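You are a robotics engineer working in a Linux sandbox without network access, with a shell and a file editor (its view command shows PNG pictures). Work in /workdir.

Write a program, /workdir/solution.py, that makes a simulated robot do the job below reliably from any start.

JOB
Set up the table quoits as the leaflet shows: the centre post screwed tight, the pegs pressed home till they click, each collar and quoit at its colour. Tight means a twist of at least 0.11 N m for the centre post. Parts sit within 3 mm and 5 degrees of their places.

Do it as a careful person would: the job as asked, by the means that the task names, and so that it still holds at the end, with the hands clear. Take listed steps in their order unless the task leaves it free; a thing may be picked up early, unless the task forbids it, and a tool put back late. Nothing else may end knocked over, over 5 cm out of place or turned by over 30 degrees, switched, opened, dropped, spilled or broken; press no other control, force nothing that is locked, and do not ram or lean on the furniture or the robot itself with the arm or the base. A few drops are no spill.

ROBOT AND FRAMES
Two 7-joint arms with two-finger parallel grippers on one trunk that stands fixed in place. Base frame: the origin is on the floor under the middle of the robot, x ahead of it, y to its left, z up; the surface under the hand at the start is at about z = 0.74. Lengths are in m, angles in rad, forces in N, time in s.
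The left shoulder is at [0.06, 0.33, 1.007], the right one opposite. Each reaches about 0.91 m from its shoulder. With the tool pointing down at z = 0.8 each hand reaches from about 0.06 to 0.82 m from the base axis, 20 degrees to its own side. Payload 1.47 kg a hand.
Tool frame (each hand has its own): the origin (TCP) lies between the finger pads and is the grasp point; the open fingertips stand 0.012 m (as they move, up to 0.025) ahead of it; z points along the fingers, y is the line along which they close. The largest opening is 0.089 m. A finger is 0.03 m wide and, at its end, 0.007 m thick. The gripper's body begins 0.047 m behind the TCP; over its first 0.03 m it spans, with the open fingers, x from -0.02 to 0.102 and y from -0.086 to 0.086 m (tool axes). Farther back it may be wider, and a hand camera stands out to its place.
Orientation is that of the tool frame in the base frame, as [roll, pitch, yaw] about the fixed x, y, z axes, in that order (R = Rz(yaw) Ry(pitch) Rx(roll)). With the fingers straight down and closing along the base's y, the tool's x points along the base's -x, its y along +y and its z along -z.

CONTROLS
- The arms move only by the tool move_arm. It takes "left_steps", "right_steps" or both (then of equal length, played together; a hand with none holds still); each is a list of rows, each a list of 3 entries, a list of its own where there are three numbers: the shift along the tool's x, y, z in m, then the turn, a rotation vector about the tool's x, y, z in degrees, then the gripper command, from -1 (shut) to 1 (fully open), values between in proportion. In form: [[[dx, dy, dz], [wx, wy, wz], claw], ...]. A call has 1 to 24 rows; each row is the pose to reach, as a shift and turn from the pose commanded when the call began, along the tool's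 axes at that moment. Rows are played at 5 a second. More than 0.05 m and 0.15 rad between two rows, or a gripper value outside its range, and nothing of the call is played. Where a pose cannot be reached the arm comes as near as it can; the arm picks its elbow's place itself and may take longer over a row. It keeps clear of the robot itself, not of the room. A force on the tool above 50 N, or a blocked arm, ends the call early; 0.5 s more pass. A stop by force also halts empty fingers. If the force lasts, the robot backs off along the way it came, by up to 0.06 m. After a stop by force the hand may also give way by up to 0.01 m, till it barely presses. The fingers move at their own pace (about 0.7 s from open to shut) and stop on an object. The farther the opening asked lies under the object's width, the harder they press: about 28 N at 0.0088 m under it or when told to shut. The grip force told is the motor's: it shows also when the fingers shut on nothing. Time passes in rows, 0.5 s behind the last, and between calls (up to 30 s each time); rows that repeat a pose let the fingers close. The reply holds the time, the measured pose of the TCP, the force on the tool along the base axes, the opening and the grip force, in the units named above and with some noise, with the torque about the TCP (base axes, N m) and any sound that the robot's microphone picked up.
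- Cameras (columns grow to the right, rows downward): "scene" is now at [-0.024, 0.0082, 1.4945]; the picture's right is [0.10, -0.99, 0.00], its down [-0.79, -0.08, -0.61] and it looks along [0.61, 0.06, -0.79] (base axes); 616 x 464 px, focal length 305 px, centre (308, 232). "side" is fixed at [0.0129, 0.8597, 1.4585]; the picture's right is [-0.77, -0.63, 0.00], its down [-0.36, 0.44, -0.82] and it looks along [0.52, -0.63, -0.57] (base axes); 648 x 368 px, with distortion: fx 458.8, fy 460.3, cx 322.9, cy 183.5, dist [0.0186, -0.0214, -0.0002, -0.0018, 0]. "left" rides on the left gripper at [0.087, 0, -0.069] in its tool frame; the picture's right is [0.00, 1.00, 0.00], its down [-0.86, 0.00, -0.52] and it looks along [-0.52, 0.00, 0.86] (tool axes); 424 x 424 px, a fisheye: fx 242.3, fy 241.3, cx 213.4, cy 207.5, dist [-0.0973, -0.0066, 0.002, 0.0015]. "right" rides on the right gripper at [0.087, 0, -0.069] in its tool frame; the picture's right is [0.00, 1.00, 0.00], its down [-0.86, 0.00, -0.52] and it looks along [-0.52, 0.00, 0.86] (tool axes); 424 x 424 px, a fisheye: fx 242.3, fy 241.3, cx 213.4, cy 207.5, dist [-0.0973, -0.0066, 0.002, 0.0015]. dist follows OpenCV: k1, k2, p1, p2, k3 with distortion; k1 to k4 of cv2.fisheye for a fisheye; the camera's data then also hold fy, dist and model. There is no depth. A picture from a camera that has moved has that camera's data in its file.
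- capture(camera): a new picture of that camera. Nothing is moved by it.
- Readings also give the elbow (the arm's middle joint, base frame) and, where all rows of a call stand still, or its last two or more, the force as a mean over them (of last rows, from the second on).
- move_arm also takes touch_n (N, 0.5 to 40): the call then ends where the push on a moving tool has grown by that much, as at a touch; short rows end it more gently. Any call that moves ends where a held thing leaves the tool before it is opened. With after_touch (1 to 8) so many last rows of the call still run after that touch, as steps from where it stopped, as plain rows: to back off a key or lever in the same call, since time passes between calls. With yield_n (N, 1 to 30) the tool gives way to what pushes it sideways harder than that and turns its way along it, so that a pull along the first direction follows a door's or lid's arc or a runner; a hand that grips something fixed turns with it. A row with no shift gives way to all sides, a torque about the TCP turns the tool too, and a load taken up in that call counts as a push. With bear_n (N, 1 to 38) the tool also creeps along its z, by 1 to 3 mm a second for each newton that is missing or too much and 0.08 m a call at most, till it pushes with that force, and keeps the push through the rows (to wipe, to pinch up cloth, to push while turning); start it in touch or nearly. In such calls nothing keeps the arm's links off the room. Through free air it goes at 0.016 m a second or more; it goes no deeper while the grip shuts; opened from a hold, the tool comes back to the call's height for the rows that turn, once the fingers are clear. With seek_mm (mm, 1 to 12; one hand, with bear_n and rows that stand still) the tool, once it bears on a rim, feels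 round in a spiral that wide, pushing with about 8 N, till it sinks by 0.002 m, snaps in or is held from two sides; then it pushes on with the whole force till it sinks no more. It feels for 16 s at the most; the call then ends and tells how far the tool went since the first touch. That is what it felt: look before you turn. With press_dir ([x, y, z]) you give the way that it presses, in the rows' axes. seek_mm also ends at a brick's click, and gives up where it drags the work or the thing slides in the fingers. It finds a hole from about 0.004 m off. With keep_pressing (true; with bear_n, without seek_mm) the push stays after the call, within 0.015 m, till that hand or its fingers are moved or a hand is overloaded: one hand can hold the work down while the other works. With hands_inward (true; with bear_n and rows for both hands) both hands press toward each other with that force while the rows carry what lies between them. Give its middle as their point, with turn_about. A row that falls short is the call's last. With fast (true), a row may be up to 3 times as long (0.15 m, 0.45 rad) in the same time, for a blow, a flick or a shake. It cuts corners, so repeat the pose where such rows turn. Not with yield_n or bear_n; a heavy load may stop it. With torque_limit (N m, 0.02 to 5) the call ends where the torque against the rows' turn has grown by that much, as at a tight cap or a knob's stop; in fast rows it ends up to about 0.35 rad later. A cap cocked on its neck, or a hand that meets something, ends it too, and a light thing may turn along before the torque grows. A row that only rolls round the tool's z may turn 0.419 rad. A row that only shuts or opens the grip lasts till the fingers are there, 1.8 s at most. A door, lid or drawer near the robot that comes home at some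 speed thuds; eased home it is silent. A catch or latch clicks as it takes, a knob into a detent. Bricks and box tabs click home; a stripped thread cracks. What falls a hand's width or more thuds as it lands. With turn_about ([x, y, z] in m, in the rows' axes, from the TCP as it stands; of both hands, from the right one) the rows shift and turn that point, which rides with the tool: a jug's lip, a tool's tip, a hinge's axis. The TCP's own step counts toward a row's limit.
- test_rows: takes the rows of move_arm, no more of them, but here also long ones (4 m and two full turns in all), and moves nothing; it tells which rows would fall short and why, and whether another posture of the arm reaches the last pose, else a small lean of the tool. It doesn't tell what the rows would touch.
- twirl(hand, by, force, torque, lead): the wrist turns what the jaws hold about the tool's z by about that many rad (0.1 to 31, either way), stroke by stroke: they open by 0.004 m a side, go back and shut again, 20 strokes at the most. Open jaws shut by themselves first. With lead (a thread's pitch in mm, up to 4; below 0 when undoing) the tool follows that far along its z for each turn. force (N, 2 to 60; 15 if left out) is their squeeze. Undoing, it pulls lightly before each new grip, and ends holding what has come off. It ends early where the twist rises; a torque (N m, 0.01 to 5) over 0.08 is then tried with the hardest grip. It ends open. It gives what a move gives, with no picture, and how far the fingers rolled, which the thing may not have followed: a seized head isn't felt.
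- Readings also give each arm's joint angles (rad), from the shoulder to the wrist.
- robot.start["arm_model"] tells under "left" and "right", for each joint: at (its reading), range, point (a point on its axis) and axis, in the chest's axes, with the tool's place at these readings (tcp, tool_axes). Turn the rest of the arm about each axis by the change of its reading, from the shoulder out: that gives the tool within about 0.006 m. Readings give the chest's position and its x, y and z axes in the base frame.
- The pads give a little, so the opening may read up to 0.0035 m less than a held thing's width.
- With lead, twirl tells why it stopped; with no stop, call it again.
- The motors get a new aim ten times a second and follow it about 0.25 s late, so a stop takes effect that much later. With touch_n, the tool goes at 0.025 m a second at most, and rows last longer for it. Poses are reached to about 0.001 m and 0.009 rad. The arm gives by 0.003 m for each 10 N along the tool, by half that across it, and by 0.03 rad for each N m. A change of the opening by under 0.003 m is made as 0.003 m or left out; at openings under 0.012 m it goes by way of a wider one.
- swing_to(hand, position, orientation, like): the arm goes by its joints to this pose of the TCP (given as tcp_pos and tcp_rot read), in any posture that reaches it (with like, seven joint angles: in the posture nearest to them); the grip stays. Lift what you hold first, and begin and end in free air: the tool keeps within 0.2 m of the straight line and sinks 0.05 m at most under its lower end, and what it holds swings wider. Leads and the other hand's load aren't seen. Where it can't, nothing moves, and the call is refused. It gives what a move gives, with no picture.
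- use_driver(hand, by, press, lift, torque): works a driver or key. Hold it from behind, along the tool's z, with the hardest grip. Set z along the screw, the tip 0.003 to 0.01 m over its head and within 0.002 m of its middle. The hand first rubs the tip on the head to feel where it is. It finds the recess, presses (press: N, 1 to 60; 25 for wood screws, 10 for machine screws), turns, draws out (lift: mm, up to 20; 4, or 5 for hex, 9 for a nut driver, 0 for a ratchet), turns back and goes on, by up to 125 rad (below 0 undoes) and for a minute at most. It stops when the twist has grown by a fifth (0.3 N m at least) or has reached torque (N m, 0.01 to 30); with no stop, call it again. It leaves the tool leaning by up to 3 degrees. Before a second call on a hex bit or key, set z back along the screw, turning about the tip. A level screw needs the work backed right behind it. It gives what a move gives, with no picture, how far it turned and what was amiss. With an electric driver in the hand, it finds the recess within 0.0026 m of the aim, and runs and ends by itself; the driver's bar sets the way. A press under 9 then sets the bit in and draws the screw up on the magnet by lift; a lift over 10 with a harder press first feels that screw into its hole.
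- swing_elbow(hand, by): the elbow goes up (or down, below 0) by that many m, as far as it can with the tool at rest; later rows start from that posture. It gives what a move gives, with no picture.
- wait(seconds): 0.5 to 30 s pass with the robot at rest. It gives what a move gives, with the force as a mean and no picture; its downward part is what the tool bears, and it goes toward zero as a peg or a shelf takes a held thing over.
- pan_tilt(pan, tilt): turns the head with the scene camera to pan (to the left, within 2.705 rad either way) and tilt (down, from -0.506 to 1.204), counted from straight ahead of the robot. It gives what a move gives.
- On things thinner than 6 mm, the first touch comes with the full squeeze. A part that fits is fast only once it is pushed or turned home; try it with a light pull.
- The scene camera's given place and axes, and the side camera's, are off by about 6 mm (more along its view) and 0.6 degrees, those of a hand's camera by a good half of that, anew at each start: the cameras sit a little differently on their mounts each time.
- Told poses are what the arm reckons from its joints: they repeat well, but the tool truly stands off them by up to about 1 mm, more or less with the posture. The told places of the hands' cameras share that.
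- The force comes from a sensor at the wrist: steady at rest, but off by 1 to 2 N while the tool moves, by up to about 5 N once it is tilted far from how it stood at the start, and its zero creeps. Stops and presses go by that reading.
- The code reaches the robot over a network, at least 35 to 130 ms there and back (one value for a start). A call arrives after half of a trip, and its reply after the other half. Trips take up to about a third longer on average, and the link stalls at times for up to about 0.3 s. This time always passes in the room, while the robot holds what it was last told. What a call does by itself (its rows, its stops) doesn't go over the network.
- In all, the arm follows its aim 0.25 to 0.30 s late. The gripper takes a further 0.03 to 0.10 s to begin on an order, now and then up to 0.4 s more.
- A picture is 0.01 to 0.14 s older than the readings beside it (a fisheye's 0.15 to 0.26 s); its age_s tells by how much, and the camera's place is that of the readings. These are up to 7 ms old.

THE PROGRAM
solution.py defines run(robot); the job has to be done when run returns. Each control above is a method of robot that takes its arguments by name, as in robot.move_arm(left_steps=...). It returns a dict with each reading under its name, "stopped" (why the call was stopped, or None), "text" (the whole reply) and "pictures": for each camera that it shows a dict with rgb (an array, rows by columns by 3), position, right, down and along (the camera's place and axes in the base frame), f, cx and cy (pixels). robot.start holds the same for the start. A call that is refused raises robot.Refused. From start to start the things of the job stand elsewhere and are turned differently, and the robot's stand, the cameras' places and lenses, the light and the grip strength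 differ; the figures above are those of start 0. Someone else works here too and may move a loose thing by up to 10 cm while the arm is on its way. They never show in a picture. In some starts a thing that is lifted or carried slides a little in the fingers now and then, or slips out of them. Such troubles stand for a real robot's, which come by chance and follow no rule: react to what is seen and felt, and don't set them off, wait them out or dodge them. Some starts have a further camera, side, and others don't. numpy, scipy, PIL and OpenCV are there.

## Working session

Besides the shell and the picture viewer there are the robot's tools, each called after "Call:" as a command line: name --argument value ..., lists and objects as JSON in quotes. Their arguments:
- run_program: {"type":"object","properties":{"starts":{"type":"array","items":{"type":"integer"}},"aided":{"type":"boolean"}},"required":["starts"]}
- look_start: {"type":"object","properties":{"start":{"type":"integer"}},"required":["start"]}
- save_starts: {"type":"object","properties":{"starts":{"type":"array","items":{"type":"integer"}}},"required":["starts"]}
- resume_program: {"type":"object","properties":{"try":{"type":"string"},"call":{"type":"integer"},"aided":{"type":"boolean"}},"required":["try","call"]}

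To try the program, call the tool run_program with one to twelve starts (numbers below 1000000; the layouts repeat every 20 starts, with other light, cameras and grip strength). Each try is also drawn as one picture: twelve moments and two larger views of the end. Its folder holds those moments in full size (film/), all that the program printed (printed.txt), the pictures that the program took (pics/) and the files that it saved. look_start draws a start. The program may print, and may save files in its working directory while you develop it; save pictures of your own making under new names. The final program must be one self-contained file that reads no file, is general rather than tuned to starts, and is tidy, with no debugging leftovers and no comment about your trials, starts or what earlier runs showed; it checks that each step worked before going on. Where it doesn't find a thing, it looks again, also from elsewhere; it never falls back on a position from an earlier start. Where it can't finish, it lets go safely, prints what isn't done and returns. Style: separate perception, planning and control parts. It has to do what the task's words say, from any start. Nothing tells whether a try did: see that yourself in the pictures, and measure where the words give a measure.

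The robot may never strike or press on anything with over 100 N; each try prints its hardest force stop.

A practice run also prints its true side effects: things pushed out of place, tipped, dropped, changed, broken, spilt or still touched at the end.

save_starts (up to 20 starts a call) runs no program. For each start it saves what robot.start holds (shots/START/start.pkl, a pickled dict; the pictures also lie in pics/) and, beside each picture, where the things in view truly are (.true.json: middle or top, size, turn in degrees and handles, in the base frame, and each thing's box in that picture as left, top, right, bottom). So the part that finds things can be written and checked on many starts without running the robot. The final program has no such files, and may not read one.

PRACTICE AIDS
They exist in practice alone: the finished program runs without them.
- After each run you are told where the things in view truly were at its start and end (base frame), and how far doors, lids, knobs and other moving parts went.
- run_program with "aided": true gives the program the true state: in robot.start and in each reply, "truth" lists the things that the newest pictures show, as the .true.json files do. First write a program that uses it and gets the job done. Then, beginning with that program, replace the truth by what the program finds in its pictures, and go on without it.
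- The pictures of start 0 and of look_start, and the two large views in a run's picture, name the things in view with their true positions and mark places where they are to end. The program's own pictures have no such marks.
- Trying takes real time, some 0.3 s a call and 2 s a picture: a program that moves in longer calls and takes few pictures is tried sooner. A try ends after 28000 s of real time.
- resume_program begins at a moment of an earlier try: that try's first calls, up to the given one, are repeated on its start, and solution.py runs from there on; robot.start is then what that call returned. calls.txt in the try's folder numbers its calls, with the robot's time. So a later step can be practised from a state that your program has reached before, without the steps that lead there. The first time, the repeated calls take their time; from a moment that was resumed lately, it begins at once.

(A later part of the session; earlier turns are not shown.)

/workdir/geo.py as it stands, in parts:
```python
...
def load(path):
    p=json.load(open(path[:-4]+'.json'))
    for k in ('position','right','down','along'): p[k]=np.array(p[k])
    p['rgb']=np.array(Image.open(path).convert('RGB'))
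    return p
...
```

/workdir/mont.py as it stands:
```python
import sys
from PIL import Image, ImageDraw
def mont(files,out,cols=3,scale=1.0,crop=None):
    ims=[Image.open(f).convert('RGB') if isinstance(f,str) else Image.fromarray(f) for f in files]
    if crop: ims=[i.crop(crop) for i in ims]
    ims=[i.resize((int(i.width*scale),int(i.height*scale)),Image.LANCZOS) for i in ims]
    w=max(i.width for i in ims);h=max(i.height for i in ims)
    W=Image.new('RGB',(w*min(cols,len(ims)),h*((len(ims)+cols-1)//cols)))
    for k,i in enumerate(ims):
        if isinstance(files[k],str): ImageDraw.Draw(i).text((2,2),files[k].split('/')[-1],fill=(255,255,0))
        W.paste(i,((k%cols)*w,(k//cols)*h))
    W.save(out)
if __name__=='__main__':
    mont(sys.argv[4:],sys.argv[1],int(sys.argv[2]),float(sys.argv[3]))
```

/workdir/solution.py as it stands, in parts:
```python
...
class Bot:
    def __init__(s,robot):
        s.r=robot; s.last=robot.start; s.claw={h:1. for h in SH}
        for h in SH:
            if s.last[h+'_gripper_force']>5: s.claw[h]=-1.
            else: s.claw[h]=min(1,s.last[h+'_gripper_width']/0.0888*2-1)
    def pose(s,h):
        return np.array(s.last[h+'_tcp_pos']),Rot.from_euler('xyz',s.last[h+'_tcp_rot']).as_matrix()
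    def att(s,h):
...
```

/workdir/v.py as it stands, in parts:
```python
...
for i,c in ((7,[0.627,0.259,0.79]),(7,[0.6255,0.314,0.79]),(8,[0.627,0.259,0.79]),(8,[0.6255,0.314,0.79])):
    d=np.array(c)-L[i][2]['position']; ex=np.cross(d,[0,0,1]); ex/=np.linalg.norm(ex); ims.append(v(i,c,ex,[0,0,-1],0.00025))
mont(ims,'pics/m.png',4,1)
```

View /workdir/pics/m.png

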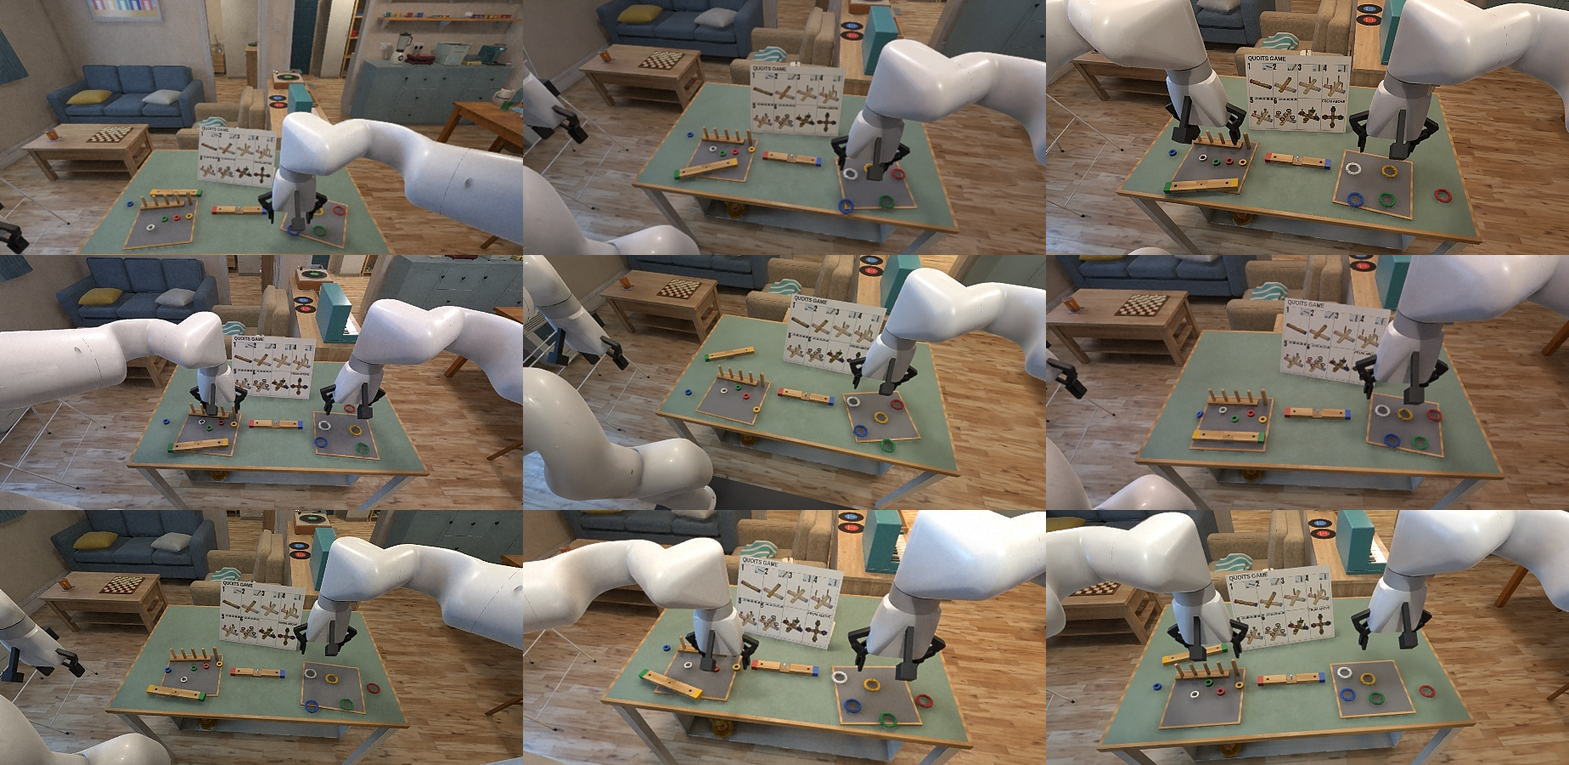

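```bash
mkdir -p /workdir/src; cd /workdir
cat > src/00_head.py <<'E'
"""Set up the table quoits: cross, centre post, pegs, collars, quoits.

The file has four parts: perception (pictures to poses), planning (poses to
grips and routes), control (grips and routes to robot calls) and the job.
Poses are 4 x 4 matrices in the base frame; units are m, rad and N.
"""
import itertools

import cv2
import numpy as np
from scipy.spatial.transform import Rotation

# ----------------------------------------------------------------------------
# The kit, the leaflet and the robot
# ----------------------------------------------------------------------------

TABLE = 0.74
TRAY = TABLE + 0.008
RACK = TRAY + 0.015
DECK = TABLE + 0.02                # top face of the cross
STUD_TOP = DECK + 0.014
TENON = 0.012
HOLE_PITCH = 0.09
THREAD_PITCH = 0.001
TIGHT = 0.11

# The leaflet's view from above, in the frame of the cross: x to green, y to red.
SEATS = {"green": (HOLE_PITCH, 0.0), "red": (0.0, HOLE_PITCH), "blue": (0.0, -HOLE_PITCH),
         "yellow": (-HOLE_PITCH, 0.0), "white": (0.0, 0.0)}

HANDS = ("left", "right")
SHOULDER = {"left": np.array([0.06, 0.33, 1.007]), "right": np.array([0.06, -0.33, 1.007])}
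FULL_OPENING = 0.0888
CAMERA_AT = np.array([0.087, 0.0, -0.069])
CAMERA_ALONG = np.array([-0.517, 0.0, 0.856])
CAMERA_TILT = 0.543                # at this tilt of the tool its camera looks straight down
UP = np.array([0.0, 0.0, 1.0])


class Setback(Exception):
    """A step did not work; the text says what was seen or felt."""


def frame(position=(0, 0, 0), turn=(0, 0, 0)):
    pose = np.eye(4)
    pose[:3, :3] = Rotation.from_rotvec(turn).as_matrix()
    pose[:3, 3] = position
    return pose


def shifted(pose, by):
    return frame(by) @ pose


def apply(pose, points):
    return np.asarray(points) @ pose[:3, :3].T + pose[:3, 3]


def inverse(pose):
    return np.linalg.inv(pose)


def unit(vectors):
    return vectors / (np.linalg.norm(vectors, axis=-1, keepdims=True) + 1e-12)


def wrap(angle):
    return (angle + np.pi) % (2 * np.pi) - np.pi


def ramp(value, zero, one):
    return np.clip((value - zero) / (one - zero), 0, 1)


def yaw_of(pose):
    return np.arctan2(pose[1, 0], pose[0, 0])


def lean_of(pose):
    return np.arccos(np.clip(pose[2, 2], -1, 1))


def turn_between(a, b):
    """The shortest rotation vector that takes the direction a to b."""
    axis = np.cross(a, b)
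    return unit(axis) * np.arctan2(np.linalg.norm(axis), np.dot(a, b))


def distance(a, b):
    return np.linalg.norm(a[:3, 3] - b[:3, 3])


def circle(radius, z=0.0, count=24):
    angle = np.linspace(0, 2 * np.pi, count, endpoint=False)
    return np.column_stack([radius * np.cos(angle), radius * np.sin(angle), np.full(count, z)])


def grid(*axes):
    return np.array(list(itertools.product(*axes)), float)


def balls(centres, radius):
    return np.column_stack([centres, np.full(len(centres), radius)])


def carried(pose, spheres):
    return np.column_stack([apply(pose, spheres[:, :3]), spheres[:, 3]])


NO_SPHERES = np.zeros((0, 4))


def fingertip(opening):
    """How far the fingertips stand ahead of the TCP; they swing on 55 mm links."""
    return np.sqrt(0.055 ** 2 - (opening / 2 - 0.0095) ** 2) - 0.0303


def hand_boxes(opening):
    """The hand as boxes (lowest corner, highest corner) in the tool frame; the camera is last."""
    half, tip = opening / 2, fingertip(opening)
    finger = [(0.015, half, half + 0.007, tip - 0.011, tip),
              (0.015, half, half + 0.013, tip - 0.040, tip - 0.010),
              (0.018, half, half + 0.022, tip - 0.056, tip - 0.036),
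              (0.016, min(half, 0.014), half + 0.015, -0.05, min(tip - 0.045, -0.03)),
              (0.008, half + 0.01, half + 0.035, tip - 0.066, tip - 0.044),
              (0.008, half + 0.02, min(half + 0.05, 0.086), tip - 0.095, tip - 0.058)]
    boxes = [[(-x, min(side * y0, side * y1), z0), (x, max(side * y0, side * y1), z1)]
             for x, y0, y1, z0, z1 in finger for side in (1, -1)]
    boxes += [[(-0.024, -0.05, -0.10), (0.033, 0.05, -0.047)],
              [(-0.038, -0.05, -0.19), (0.038, 0.05, -0.10)],
              [(-0.056, -0.018, -0.124), (-0.024, 0.018, -0.081)],
              [(-0.07, -0.06, -0.30), (0.05, 0.06, -0.17)],
              [(0.036, -0.008, -0.13), (0.09, 0.008, -0.088)],
              [(0.078, -0.015, -0.102), (0.113, 0.015, -0.066)]]
    return np.array(boxes)

E
cat > src/10_shapes.py <<'E'

# ----------------------------------------------------------------------------
# Perception: the shapes of the parts
# ----------------------------------------------------------------------------
# A shape gives the edges that an eye at some place sees of it, as a list of
# (colour on the inner side, points, tangents, outward directions); spheres that
# fill it; and a stencil of (colour, weight, points) to find it by from above.

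def outline(vertices, eye, spacing):
    """Points, tangents and outward directions on the outline of a convex solid."""
    axis = unit(np.clip(eye, vertices.min(0), vertices.max(0)) - eye)
    across = unit(np.cross(axis, (0.31, 0.57, 0.76)))
    rays = vertices - eye
    flat = rays @ np.column_stack([across, np.cross(axis, across)]) / np.maximum(rays @ axis, 1e-6)[:, None]
    corners = vertices[cv2.convexHull(flat.astype(np.float32), returnPoints=False).ravel()]
    sides = np.roll(corners, -1, axis=0) - corners
    ends = np.cumsum(np.linalg.norm(sides, axis=1))
    along = np.arange(spacing / 2, ends[-1], spacing)
    which = np.searchsorted(ends, along)
    tangents = unit(sides[which])
    points = corners[which] + sides[which] - tangents * (ends[which] - along)[:, None]
    return points, tangents, points - vertices.mean(0)


def rim(colour, radius, centre, outward, count):
    spokes = circle(1.0, count=count)
    return colour, centre + radius * spokes, np.cross(UP, spokes), outward * spokes


def chosen(colour, edge, keep):
    return (colour, *(values[keep] for values in edge))


class Bar:
    """A cross bar about its middle, with the first colour at its +x end."""
    half = np.array([0.128, 0.018, 0.01])
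    paint_from = 0.106
    width = 0.036
    height = 0.02
    yaws = np.radians(np.arange(0, 360, 4))

    def __init__(self, front, back, holes):
        self.ends = ((front, 1), (back, -1))
        self.holes = holes
        self.spheres = balls(grid(np.linspace(-0.124, 0.124, 36), np.linspace(-0.014, 0.014, 5), [0.006]), 0.004)
        along = np.r_[-0.1:-0.025:0.008, 0.028:0.101:0.008]
        self.stencil = [("wood", 0.5, grid(along, (-0.012, 0, 0.012))),
                        ("wood", -0.4, grid(along, (-0.032, 0.032)))]
        self.stencil += [(colour, 0.25, grid(side * np.array([0.111, 0.117, 0.123]), (-0.012, 0, 0.012)))
                         for colour, side in self.ends]

    def edges(self, eye):
        edge = outline(grid(*zip(-self.half, self.half)), eye, 0.003)
        x = edge[0][:, 0]
        found = [chosen("wood", edge, (abs(x) > 0.026) & (abs(x) < self.paint_from - 0.004))]
        for colour, side in self.ends:
            found.append(chosen(colour, edge, side * x > self.paint_from + 0.003))
            line = grid([side * self.paint_from], np.linspace(-0.014, 0.014, 8), [self.half[2]])
            found.append((colour, line, np.tile((0, 1.0, 0), (8, 1)), np.tile((-side, 0, 0.0), (8, 1))))
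        return found + [rim("light", radius, (x, 0, self.half[2]), -1, 16) for x, radius in self.holes]


class Cross:
    """Both bars joined, in the frame of the upper one."""
    height = Bar.height
    yaws = Bar.yaws
    lower_in_upper = frame(turn=(0, 0, -np.pi / 2))

    def __init__(self, lower, upper):
        self.bars = [(lower, self.lower_in_upper)] + ([(upper, np.eye(4))] if upper else [])
        self.spheres = np.vstack([carried(pose, bar.spheres) for bar, pose in self.bars])
        self.stencil = [(colour, weight / len(self.bars), points @ pose[:2, :2].T)
                        for bar, pose in self.bars for colour, weight, points in bar.stencil]

    def edges(self, eye):
        return [(colour, apply(pose, points), tangents @ pose[:3, :3].T, outward @ pose[:3, :3].T)
                for bar, pose in self.bars for colour, points, tangents, outward in bar.edges(apply(inverse(pose), eye))]


class Stick:
    """A peg or the post about its middle, with its tapered end at +z."""

    def __init__(self, radius, height, tenon):
        self.width, self.height, self.tenon = 2 * radius, height, tenon
        top, foot = height / 2, -height / 2
        self.shaft = np.vstack([circle(radius, foot + tenon), circle(radius, top - 0.009),
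                                circle(radius - 0.001, top - 0.004), circle(radius - 0.0035, top)])
        self.tip = np.vstack([circle(0.0038, foot), circle(0.0048, foot + 0.0015), circle(0.0048, foot + tenon)])
        self.spheres = balls(grid([0], [0], np.linspace(foot + radius, top - radius, 12)), radius)

    def edges(self, eye):
        shaft = outline(self.shaft, eye, 0.0015)
        if not self.tenon:
            return [("wood", *shaft)]
        shoulder = self.tenon - self.height / 2
        tip = outline(self.tip, eye, 0.001)
        to_shoulder = (shoulder - eye[2]) / (tip[0][:, 2:] - eye[2] + 1e-9)
        clear = np.linalg.norm((eye + to_shoulder * (tip[0] - eye))[:, :2], axis=1) > self.width / 2 + 0.001
        return [chosen("wood", shaft, shaft[0][:, 2] > shoulder + 0.001),
                chosen("wood", tip, clear & (tip[0][:, 2] < shoulder - 0.001))]


class Collar:
    width = 0.0285
    height = 0.013
    yaws = (0.0,)

    def __init__(self, colour):
        self.colour = colour
        self.bore = 0.0095 if colour == "white" else 0.0076
        outer, top = self.width / 2, self.height / 2
        self.body = np.vstack([circle(radius, side * z, 36) for side in (1, -1)
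                               for radius, z in ((outer, top - 0.0015), (outer - 0.0012, top))])
        self.spheres = balls(np.vstack([circle(0.0105, z, 12) for z in (-0.0025, 0.0025)]), 0.004)
        self.stencil = [(colour, 1.0, circle(0.0115)[:, :2]), (colour, -1.0, circle(0.023)[:, :2])]

    def edges(self, eye):
        top = np.array([0, 0, np.sign(eye[2]) * (self.height / 2 - 0.0005)])
        bore = rim("light", self.bore, top, -1, 24)
        if self.colour == "white":
            return [rim("white", self.width / 2 - 0.0002, top, 1, 48), bore]
        return [(self.colour, *outline(self.body, eye, 0.002)), bore]


class Quoit:
    radius = 0.024
    rope = 0.0053
    width = 2 * (radius + rope)
    height = 0.011
    yaws = (0.0,)

    def __init__(self, colour):
        self.colour = colour
        self.spheres = balls(circle(self.radius, count=24), self.height / 2)
        self.stencil = [(colour, 1.0, circle(self.radius, count=48)[:, :2]),
                        (colour, -0.5, circle(0.012)[:, :2]), (colour, -0.5, circle(0.037, count=48)[:, :2])]

    def edges(self, eye):
        core = circle(self.radius, count=60)
        tangents = unit(np.cross(UP, core))
        sideways = unit(np.cross(tangents, core - eye))
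        return [(self.colour, core + side * self.rope * sideways, tangents, side * sideways) for side in (1, -1)]


PEG_HOLES = [(HOLE_PITCH, 0.005), (-HOLE_PITCH, 0.005)]
LOWER_BAR = Bar("blue", "red", PEG_HOLES)
UPPER_BAR = Bar("green", "yellow", PEG_HOLES + [(0.0, 0.0036)])
POST = Stick(0.009, 0.084, 0.0)
PEG = Stick(0.007, 0.074, TENON)

E
cat > src/20_vision.py <<'E'

# ----------------------------------------------------------------------------
# Perception: pictures, edge fitting and search
# ----------------------------------------------------------------------------

TABLE_COLOUR = np.array([0.85, 1.0, 0.88], np.float32)
# colour: (middle hue, hue range with full score, with no score, saturation with no score, with full score)
HUES = {"wood": (30, 11, 16, 0.16, 0.32), "yellow": (54, 9, 14, 0.3, 0.5), "red": (-8, 17, 26, 0.25, 0.45),
        "green": (138, 28, 45, 0.24, 0.42), "blue": (222, 20, 35, 0.25, 0.45), "table": (135, 45, 70, 0.05, 0.1)}


class Camera:
    """What is learnt about a hand camera: how it sits on its mount, and its colour cast."""

    def __init__(self):
        self.mount = np.eye(4)
        self.table_colour = None

    def balance(self, rgb):
        """The picture scaled so that the table top has its standard colour."""
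        pixels = cv2.blur(rgb, (5, 5))[20:290:3, 60:364:3].reshape(-1, 3)
        pixels = pixels[pixels.mean(1) > 35]
        chroma = pixels / pixels.sum(1, keepdims=True)
        if self.table_colour is None:
            greenness = np.where(np.ptp(chroma, axis=1) < 0.11, chroma[:, 1], 0)
            low, high = np.percentile(greenness, (78, 95))
            self.table_colour = np.median(pixels[(greenness >= low) & (greenness <= high)], axis=0)
        for _ in range(3):
            near = np.linalg.norm((chroma - self.table_colour / self.table_colour.sum()) * (1, 2, 1), axis=1) < 0.025
            if near.mean() > 0.05:
                self.table_colour = np.median(pixels[near], axis=0)
        return rgb * (TABLE_COLOUR / self.table_colour)


class View:
    """A picture of a hand camera, with the hand's pose and opening at the time."""

    def __init__(self, picture, camera, tool, opening):
        self.camera, self.tool, self.opening = camera, tool, opening
        self.told = frame(picture["position"])
        axes = np.column_stack([picture["right"], picture["down"], picture["along"]])
        self.told[:3, :3] = Rotation.from_matrix(axes).as_matrix()
        self.focal = np.array([picture["f"], picture.get("fy", picture["f"])])
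        self.centre = np.array([picture["cx"], picture["cy"]])
        self.distortion = np.r_[np.asarray(picture["dist"])[::-1], 1.0]
        self.rgb = camera.balance(np.asarray(picture["rgb"], np.float32))
        self.hsv = cv2.cvtColor(cv2.GaussianBlur(self.rgb, (0, 0), 0.7), cv2.COLOR_RGB2HSV)
        self.scores = {}

    @property
    def pose(self):
        return self.told @ self.camera.mount

    def project(self, points, pose=None):
        local = apply(inverse(self.pose if pose is None else pose), points)
        radius = np.linalg.norm(local[..., :2], axis=-1, keepdims=True) + 1e-12
        angle = np.minimum(np.arctan2(radius, local[..., 2:]), 1.5)
        return self.centre + self.focal * local[..., :2] / radius * angle * np.polyval(self.distortion, angle ** 2)

    def sees(self, points, spheres=NO_SPHERES):
        """Which points are in the picture and hidden neither by the hand nor by the spheres."""
        pixels = self.project(points)
        seen = (np.linalg.norm(pixels - self.centre, axis=1) < 222) & (abs(pixels - 212) < 205).all(1)
        eye = self.pose[:3, 3]
        origin = apply(inverse(self.tool), eye)
        rays = (points - eye) @ self.tool[:3, :3] + 1e-12
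        for low, high in hand_boxes(self.opening)[:13]:
            a, b = (low - 0.0012 - origin) / rays, (high + 0.0012 - origin) / rays
            enter, leave = np.minimum(a, b).max(1), np.maximum(a, b).min(1)
            seen &= ~((enter < leave) & (enter < 1) & (leave > 0))
        if len(spheres):
            centres = spheres[:, :3] - eye
            along = unit(points - eye) @ centres.T
            hit = (centres ** 2).sum(1) - along ** 2 < (spheres[:, 3] + 0.001) ** 2
            seen &= ~(hit & (along > 0) & (along < np.linalg.norm(points - eye, axis=1)[:, None] - 0.002)).any(1)
        return seen

    def score(self, colour):
        """How much each pixel is of that colour, from 0 to about 1."""
        if colour not in self.scores:
            self.scores[colour] = self._score(colour).astype(np.float32)
        return self.scores[colour]

    def _score(self, colour):
        hue, saturation, value = np.moveaxis(self.hsv, 2, 0)
        if colour == "light":
            return np.log(value + 0.05)
        if colour in ("white", "felt"):
            grey = ramp(saturation, 0.3, 0.18) * (1 - self.score("table"))
            if colour == "felt":
                return grey * ramp(value, 0.9, 0.75) * ramp(value, 0.15, 0.25)
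            return grey * np.clip(np.log(value / 0.35 + 1e-6), 0, 1.3)
        middle, full, none, pale, vivid = HUES[colour]
        score = ramp(abs((hue - middle + 180) % 360 - 180), none, full) * ramp(saturation, pale, vivid)
        if colour == "table":
            score = score * ramp(saturation, 0.42, 0.3)
        return score * (ramp(value, 0.2, 0.35) if colour == "blue" else ramp(value, 0.08, 0.16))


def sample(image, pixels):
    pixels = pixels.astype(np.float32)
    return cv2.remap(image, pixels[..., 0], pixels[..., 1], cv2.INTER_LINEAR)


class Edges:
    """Where one view shows a shape's edges, sought within reach pixels of where they are expected."""

    def __init__(self, view, shape, pose, reach, spheres):
        self.view = view
        groups = shape.edges(apply(inverse(pose), view.pose[:3, 3]))
        colours = np.concatenate([[group[0]] * len(group[1]) for group in groups])
        points, tangents, outward = (np.vstack([group[i] for group in groups]) for i in (1, 2, 3))
        seen = view.sees(apply(pose, points), spheres)
        self.expected = int(seen.sum())
        colours, points, tangents, outward = colours[seen], points[seen], tangents[seen], outward[seen]
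        pixels = view.project(apply(pose, points))
        normals = unit(view.project(apply(pose, points + 1e-4 * tangents)) - pixels) @ np.array([[0, 1], [-1, 0]])
        away = view.project(apply(pose, points + 1e-4 * unit(outward))) - pixels
        normals *= np.sign((away * normals).sum(1, keepdims=True))
        offsets, found = self._search(colours, pixels, normals, reach) if self.expected else (np.zeros(0), seen[seen])
        self.points, self.normals = points[found], normals[found]
        self.targets = (pixels + offsets[:, None] * normals)[found]

    def _search(self, colours, pixels, normals, reach):
        steps = np.arange(-reach - 4, reach + 4.01, 0.5)
        lines = pixels[:, None] + steps[:, None] * normals[:, None]
        profile = np.zeros(lines.shape[:2], np.float32)
        for colour in set(colours):
            profile[colours == colour] = sample(self.view.score(colour), lines[colours == colour])
        fall = cv2.filter2D(profile, -1, np.array([[1, 1, 1, 1, 0.5, 0, -0.5, -1, -1, -1, -1]]) / 4.5)
        best = np.argmax(fall * (abs(steps) <= reach) * (1 - 0.3 * (steps / reach) ** 2), axis=1)
        best = np.clip(best, 8, len(steps) - 9)
        rows = np.arange(len(best))
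        window = sample(self.view.rgb, lines)[rows[:, None], best[:, None] + np.arange(-5, 6)]
        contrast = window[:, :2].mean(1) - window[:, -2:].mean(1)
        slope = np.maximum(((window[:, :-2] - window[:, 2:]) * contrast[:, None]).sum(2), 0) ** 3 + 1e-15
        return steps[best] + slope @ np.arange(-2, 2.01, 0.5) / slope.sum(1), fall[rows, best] > 0.3

    def errors(self, pose, camera=None):
        return ((self.view.project(apply(pose, self.points), camera) - self.targets) * self.normals).sum(1)


def solve(errors, start, spread, scale):
    """Robust least squares of pixel errors; each unknown is held to zero within its spread."""
    x, spread = np.array(start, float), np.asarray(spread, float)
    for _ in range(4):
        now = errors(x)
        jacobian = np.column_stack([(errors(x + step) - now) / 1e-6 for step in 1e-6 * np.eye(len(x))]) * spread
        weights = 1 / (1 + (now / scale) ** 2) ** 2
        normal = (jacobian.T * weights) @ jacobian + np.eye(len(x))
        x -= spread * np.linalg.solve(normal, (jacobian.T * weights) @ now + x / spread)
    return x


class Fit:
    """The pose near a guess at which a shape's edges match the views.

    spread tells how far the guess may be off along and about its own axes.
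    match is the share of the edge points in sight that the views confirm.
    """

    def __init__(self, shape, guess, views, spread, spheres=NO_SPHERES, reach=8):
        x = np.zeros(6)
        spread = np.maximum(spread, 1e-6)

        def pose(x):
            return guess @ frame(x[:3], x[3:])

        for width in (reach, 0.7 * reach, 0.45 * reach, 2.5, 2):
            width = max(2, round(width))
            edges = [Edges(view, shape, pose(x), width, spheres) for view in views]
            x = solve(lambda x: np.concatenate([e.errors(pose(x)) for e in edges]), x, spread, 0.6 * width)
        self.pose = pose(x)
        self.confirmed = sum(int((abs(e.errors(self.pose)) < 1.2).sum()) for e in edges)
        self.expected = sum(e.expected for e in edges)
        self.match = self.confirmed / max(self.expected, 25)


def flat(shift, turn=0.0, height=0.0, lean=0.0):
    """The spread of a guess for a thing that lies or stands."""
    return np.array([shift, shift, height, lean, lean, turn])


def calibrate(views, shape, guess):
    """Find how a camera sits on its mount from views of one level thing; gives the thing's pose and the match."""
    camera = views[0].camera
    start = camera.mount
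    spread = np.r_[[0.003] * 3, [0.007] * 3, 0.02, 0.02, 0.1, [0.0003] * 3 * len(views)]

    def pose(x):
        return guess @ frame((x[6], x[7], 0), (0, 0, x[8]))

    def errors(x):
        mount = start @ frame(x[:3], x[3:6])
        return np.concatenate([e.errors(pose(x), shifted(e.view.told @ mount, slip))
                               for e, slip in zip(edges, x[9:].reshape(-1, 3))])

    x = np.zeros(len(spread))
    own = [Fit(shape, guess, [view], flat(0.01, 0.05, 0.004, 0.01), reach=14).pose for view in views]
    for reach, scale in ((3, 30.0), (3, 3.0), (3, 1.0)):
        edges = [Edges(view, shape, near, reach, NO_SPHERES) for view, near in zip(views, own)]
        x = solve(errors, x, spread, scale)
    match = (abs(errors(x)) < 1.2).sum() / max(sum(e.expected for e in edges), 1)
    return start @ frame(x[:3], x[3:6]), pose(x), match


class Plan:
    """The table as the views show it from straight above."""
    cell = 0.0025
    corner = np.array([0.30, -0.80])
    size = (280, 680)

    def __init__(self, views):
        self.views = views
        self.cells = np.stack(np.indices(self.size), axis=-1) * self.cell + self.corner
        self.lookups = {}

    def _lookup(self, z):
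        if z not in self.lookups:
            points = np.dstack([self.cells, np.full(self.size, z)])
            coarse = points[::2, ::2]
            self.lookups[z] = []
            for view in self.views:
                rays = coarse.reshape(-1, 3) - view.pose[:3, 3]
                weight = view.sees(coarse.reshape(-1, 3)) * (unit(rays)[:, 2] < -0.5) / (rays ** 2).sum(1) ** 2
                weight = weight.reshape(coarse.shape[:2]).repeat(2, 0).repeat(2, 1).astype(np.float32)
                self.lookups[z].append((view.project(points), weight))
        return self.lookups[z]

    def layers(self, colour, z):
        """For each view: the colour's score at that height, and how well the view shows each cell."""
        return [(sample(view.score(colour), pixels), weight) for view, (pixels, weight) in zip(self.views, self._lookup(z))]

    def score(self, colour, z):
        layers = self.layers(colour, z)
        return sum(score * weight for score, weight in layers) / (sum(weight for _, weight in layers) + 1e-6)

    def peaks(self, score, least, count, apart):
        score = score.copy()
        for _ in range(count):
            cell = np.unravel_index(np.argmax(score), score.shape)
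            if score[cell] < least:
                return
            yield cell
            score[np.linalg.norm(self.cells - self.cells[cell], axis=-1) < apart] = -1

    def lying(self, shape, count=4):
        """Likely poses of a thing that lies flat, the best first."""
        z = TRAY + 0.009
        scores = {colour: self.score(colour, z) for colour, _, _ in shape.stencil}
        radius = int(max(np.linalg.norm(points, axis=1).max() for _, _, points in shape.stencil) / self.cell) + 2
        best, best_yaw = np.full(self.size, -1.0), np.zeros(self.size)
        for yaw in shape.yaws:
            kernels = {colour: np.zeros((2 * radius + 1,) * 2, np.float32) for colour in scores}
            for colour, weight, points in shape.stencil:
                cells = np.round(points @ frame(turn=yaw * UP)[:2, :2].T / self.cell).astype(int) + radius
                np.add.at(kernels[colour], tuple(cells.T), weight / len(points))
            total = sum(cv2.filter2D(scores[colour], -1, kernels[colour], borderType=cv2.BORDER_CONSTANT) for colour in scores)
            best_yaw[total > best] = yaw
            best = np.maximum(best, total)
        best = cv2.GaussianBlur(best, (0, 0), 0.8)
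        return [frame((*self.cells[cell], TRAY + shape.height / 2 - 0.002), best_yaw[cell] * UP)
                for cell in self.peaks(best, 0.2, count, 0.025)]

    def standing(self, count=12):
        """Likely places of upright sticks: where every view shows wood at every height."""
        layers = [layer for z in (RACK + 0.022, RACK + 0.037, RACK + 0.052) for layer in self.layers("wood", z)]
        seen = sum((weight > 0).astype(np.float32) for _, weight in layers)
        wood = sum(score * (weight > 0) for score, weight in layers) / np.maximum(seen, 5)
        wood = cv2.GaussianBlur(wood, (0, 0), 1.2)
        narrow = wood - cv2.morphologyEx(wood, cv2.MORPH_OPEN, np.ones((13, 13), np.uint8))
        return [self.cells[cell] for cell in self.peaks(narrow * (wood > 0.7), 0.2, count, 0.02)]

    def patches(self, mask, close, least_area):
        """The cells of each large patch of a mask, as points."""
        mask = cv2.morphologyEx(mask.astype(np.uint8), cv2.MORPH_OPEN, np.ones((3, 3), np.uint8))
        mask = cv2.morphologyEx(mask, cv2.MORPH_CLOSE, np.ones((close, close), np.uint8))
        count, labels, stats, _ = cv2.connectedComponentsWithStats(mask)
        order = sorted(range(1, count), key=lambda i: -stats[i, cv2.CC_STAT_AREA])
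        return [self.cells[labels == i] for i in order if stats[i, cv2.CC_STAT_AREA] * self.cell ** 2 > least_area]

E
cat > build.sh <<'E'
#!/bin/bash
cd /workdir; cat src/[0-9]*.py > lib.py; [ "$1" = lib ] || cp lib.py solution.py; python3 -c "import lib"
E
chmod +x build.sh; ./build.sh lib
cat > dev.py <<'E'
import pickle, json, glob, time, sys
import numpy as np, cv2
from PIL import Image
from lib import *
from mont import mont
np.set_printoptions(precision=4,suppress=True,linewidth=200)
def tool_of(r,h):
    T=frame(r[h+'_tcp_pos']); T[:3,:3]=Rotation.from_euler('xyz',r[h+'_tcp_rot']).as_matrix(); return T
def logviews(path,cams):
    return [View(p,cams[h],tool_of(r,h),r[h+'_gripper_width']) for h,r,p in pickle.load(open(path,'rb'))]
def draw(view,items,scale=2,spheres=NO_SPHERES,crop=None):
    im=cv2.resize(np.clip(view.rgb*150,0,255).astype(np.uint8),None,fx=scale,fy=scale,interpolation=cv2.INTER_CUBIC)
    allp=[]
    for shape,pose in items:
        for g in shape.edges(apply(inverse(pose),view.pose[:3,3])):
            if not len(g[1]): continue
            X=apply(pose,g[1]); s=view.sees(X,spheres)
            for uv,k in zip(view.project(X),s):
                cv2.circle(im,tuple(int(round(v)) for v in (uv+.5)*scale-.5),1,(255,0,255) if k else (90,90,255),-1); allp.append(uv)
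        e=Edges(view,shape,pose,2,spheres)
        for uv in e.targets: cv2.circle(im,tuple(int(round(v)) for v in (uv+.5)*scale-.5),1,(0,255,0),-1)
    if crop:
        c=(np.clip(np.mean(allp,0),crop,424-crop)*scale).astype(int); r=crop*scale; im=im[c[1]-r:c[1]+r,c[0]-r:c[0]+r]
    return im
def ps(T): return '%s yaw %.1f lean %.1f'%(T[:3,3],np.degrees(yaw_of(T)),np.degrees(lean_of(T)))
E
cat > t1.py <<'E'
from dev import *
cams={h:Camera() for h in HANDS}
V=logviews('runs/004_start0/log.pkl',cams)
g=frame((0.605,0.05,0.75),(0,0,-np.pi/2))
for h,vs in (('left',V[:8]),('right',V[14:22])):
    for sub in (vs[::2],vs[1::2],vs):
        t=time.time(); m,p,q=calibrate(sub,LOWER_BAR,g); print(h,m[:3,3]*1000,Rotation.from_matrix(m[:3,:3]).as_rotvec()*1000,ps(p),q,time.time()-t)
    cams[h].mount=m
    for v in vs:
        f=Fit(LOWER_BAR,g,[v],flat(0.01,0.05)); print('  ',ps(f.pose),'%.2f'%f.match,f.expected)
pickle.dump(cams,open('cams0.pkl','wb'))
W=logviews('runs/011_start0/log.pkl',cams); ims=[]
for i,sh,c in ((3,Quoit('yellow'),(0.592,-0.266,0.753)),(4,Quoit('white'),(0.557,-0.188,0.753)),(7,Collar('green'),(0.54,0.362,0.754)),(5,Collar('white'),(0.538,0.416,0.754)),(8,POST,(0.627,0.259,0.79)),(7,PEG,(0.6255,0.314,0.788))):
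    f=Fit(sh,frame(np.array(c)+[0.003,-0.002,0]),[W[i]],flat(0.01,0,0.005,0.2) if not isinstance(sh,Stick) else flat(0.01,0,0.001,0.01)); print(c,ps(f.pose),'%.2f'%f.match,f.expected)
    ims.append(draw(W[i],[(sh,f.pose)],3,crop=70))
ims+=[draw(V[3],[(LOWER_BAR,g)],1),draw(V[11],[(LOWER_BAR,g)],1)]
mont(ims,'pics/m.png',4,1)
E
python3 t1.py
```

```text
left [ 1.2552  1.8827 -3.1215] [-1.0346  8.5589 -2.2146] [0.6056 0.0497 0.75  ] yaw -89.4 lean 0.0 0.8993288590604027 0.2157590389251709
left [ 2.6375  3.0022 -3.2182] [ 2.9144 -0.6324 10.1465] [0.6055 0.051  0.75  ] yaw -90.1 lean 0.0 0.9128205128205128 0.23272275924682617
left [ 1.9736  2.4345 -3.1047] [0.411  3.5166 1.6381] [0.6055 0.0505 0.75  ] yaw -89.6 lean 0.0 0.9062295081967213 0.458615779876709
   [0.6056 0.051  0.75  ] yaw -89.6 lean 0.0 1.00 163
   [0.6051 0.0504 0.75  ] yaw -89.7 lean 0.0 1.00 165
   [0.6055 0.0493 0.75  ] yaw -89.5 lean 0.0 0.96 170
   [0.6055 0.0512 0.75  ] yaw -89.7 lean 0.0 0.73 212
   [0.6054 0.0502 0.75  ] yaw -89.8 lean 0.0 0.99 184
   [0.606 0.051 0.75 ] yaw -89.5 lean 0.0 1.00 172
   [0.6056 0.0495 0.75  ] yaw -89.7 lean 0.0 0.70 212
   [0.6053 0.051  0.75  ] yaw -89.5 lean 0.0 0.96 204
right [-2.6768 -0.9671  0.5693] [ 0.1213 -4.3861  5.675 ] [0.6059 0.0497 0.75  ] yaw -90.1 lean 0.0 0.9471488178025035 0.2327730655670166
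right [-2.6286  0.0072  0.2939] [ 2.4945 -4.2236  3.8265] [0.6055 0.0499 0.75  ] yaw -90.0 lean 0.0 0.8275862068965517 0.2438981533050537
right [-2.6633 -0.2879  0.4316] [ 1.9275 -4.5968  6.6047] [0.6056 0.0498 0.75  ] yaw -90.2 lean 0.0 0.8873048200950441 0.45341920852661133
   [0.6057 0.0496 0.75  ] yaw -90.2 lean 0.0 1.00 163
   [0.6057 0.0495 0.75  ] yaw -90.1 lean 0.0 1.00 155
   [0.6059 0.0494 0.75  ] yaw -90.3 lean 0.0 1.00 185
   [0.6048 0.0503 0.75  ] yaw -90.3 lean 0.0 0.76 206
   [0.6052 0.0499 0.75  ] yaw -90.1 lean 0.0 0.99 174
   [0.6058 0.0497 0.75  ] yaw -90.2 lean 0.0 0.97 181
   [0.6057 0.0498 0.75  ] yaw -90.2 lean 0.0 0.85 206
   [0.6059 0.0502 0.75  ] yaw -90.2 lean 0.0 0.73 212
(0.592, -0.266, 0.753) [ 0.5921 -0.2661  0.7524] yaw -0.1 lean 5.4 0.91 120
(0.557, -0.188, 0.753) [ 0.5566 -0.187   0.752 ] yaw 0.0 lean 2.3 0.98 91
(0.54, 0.362, 0.754) [0.5408 0.3606 0.7553] yaw -0.0 lean 0.2 1.00 81
(0.538, 0.416, 0.754) [0.5377 0.4152 0.7559] yaw 0.0 lean 2.3 1.00 72
(0.627, 0.259, 0.79) [0.6273 0.2595 0.7889] yaw 0.0 lean 0.5 0.54 145
(0.6255, 0.314, 0.788) [0.6256 0.3145 0.7883] yaw -0.0 lean 0.1 0.55 106
```

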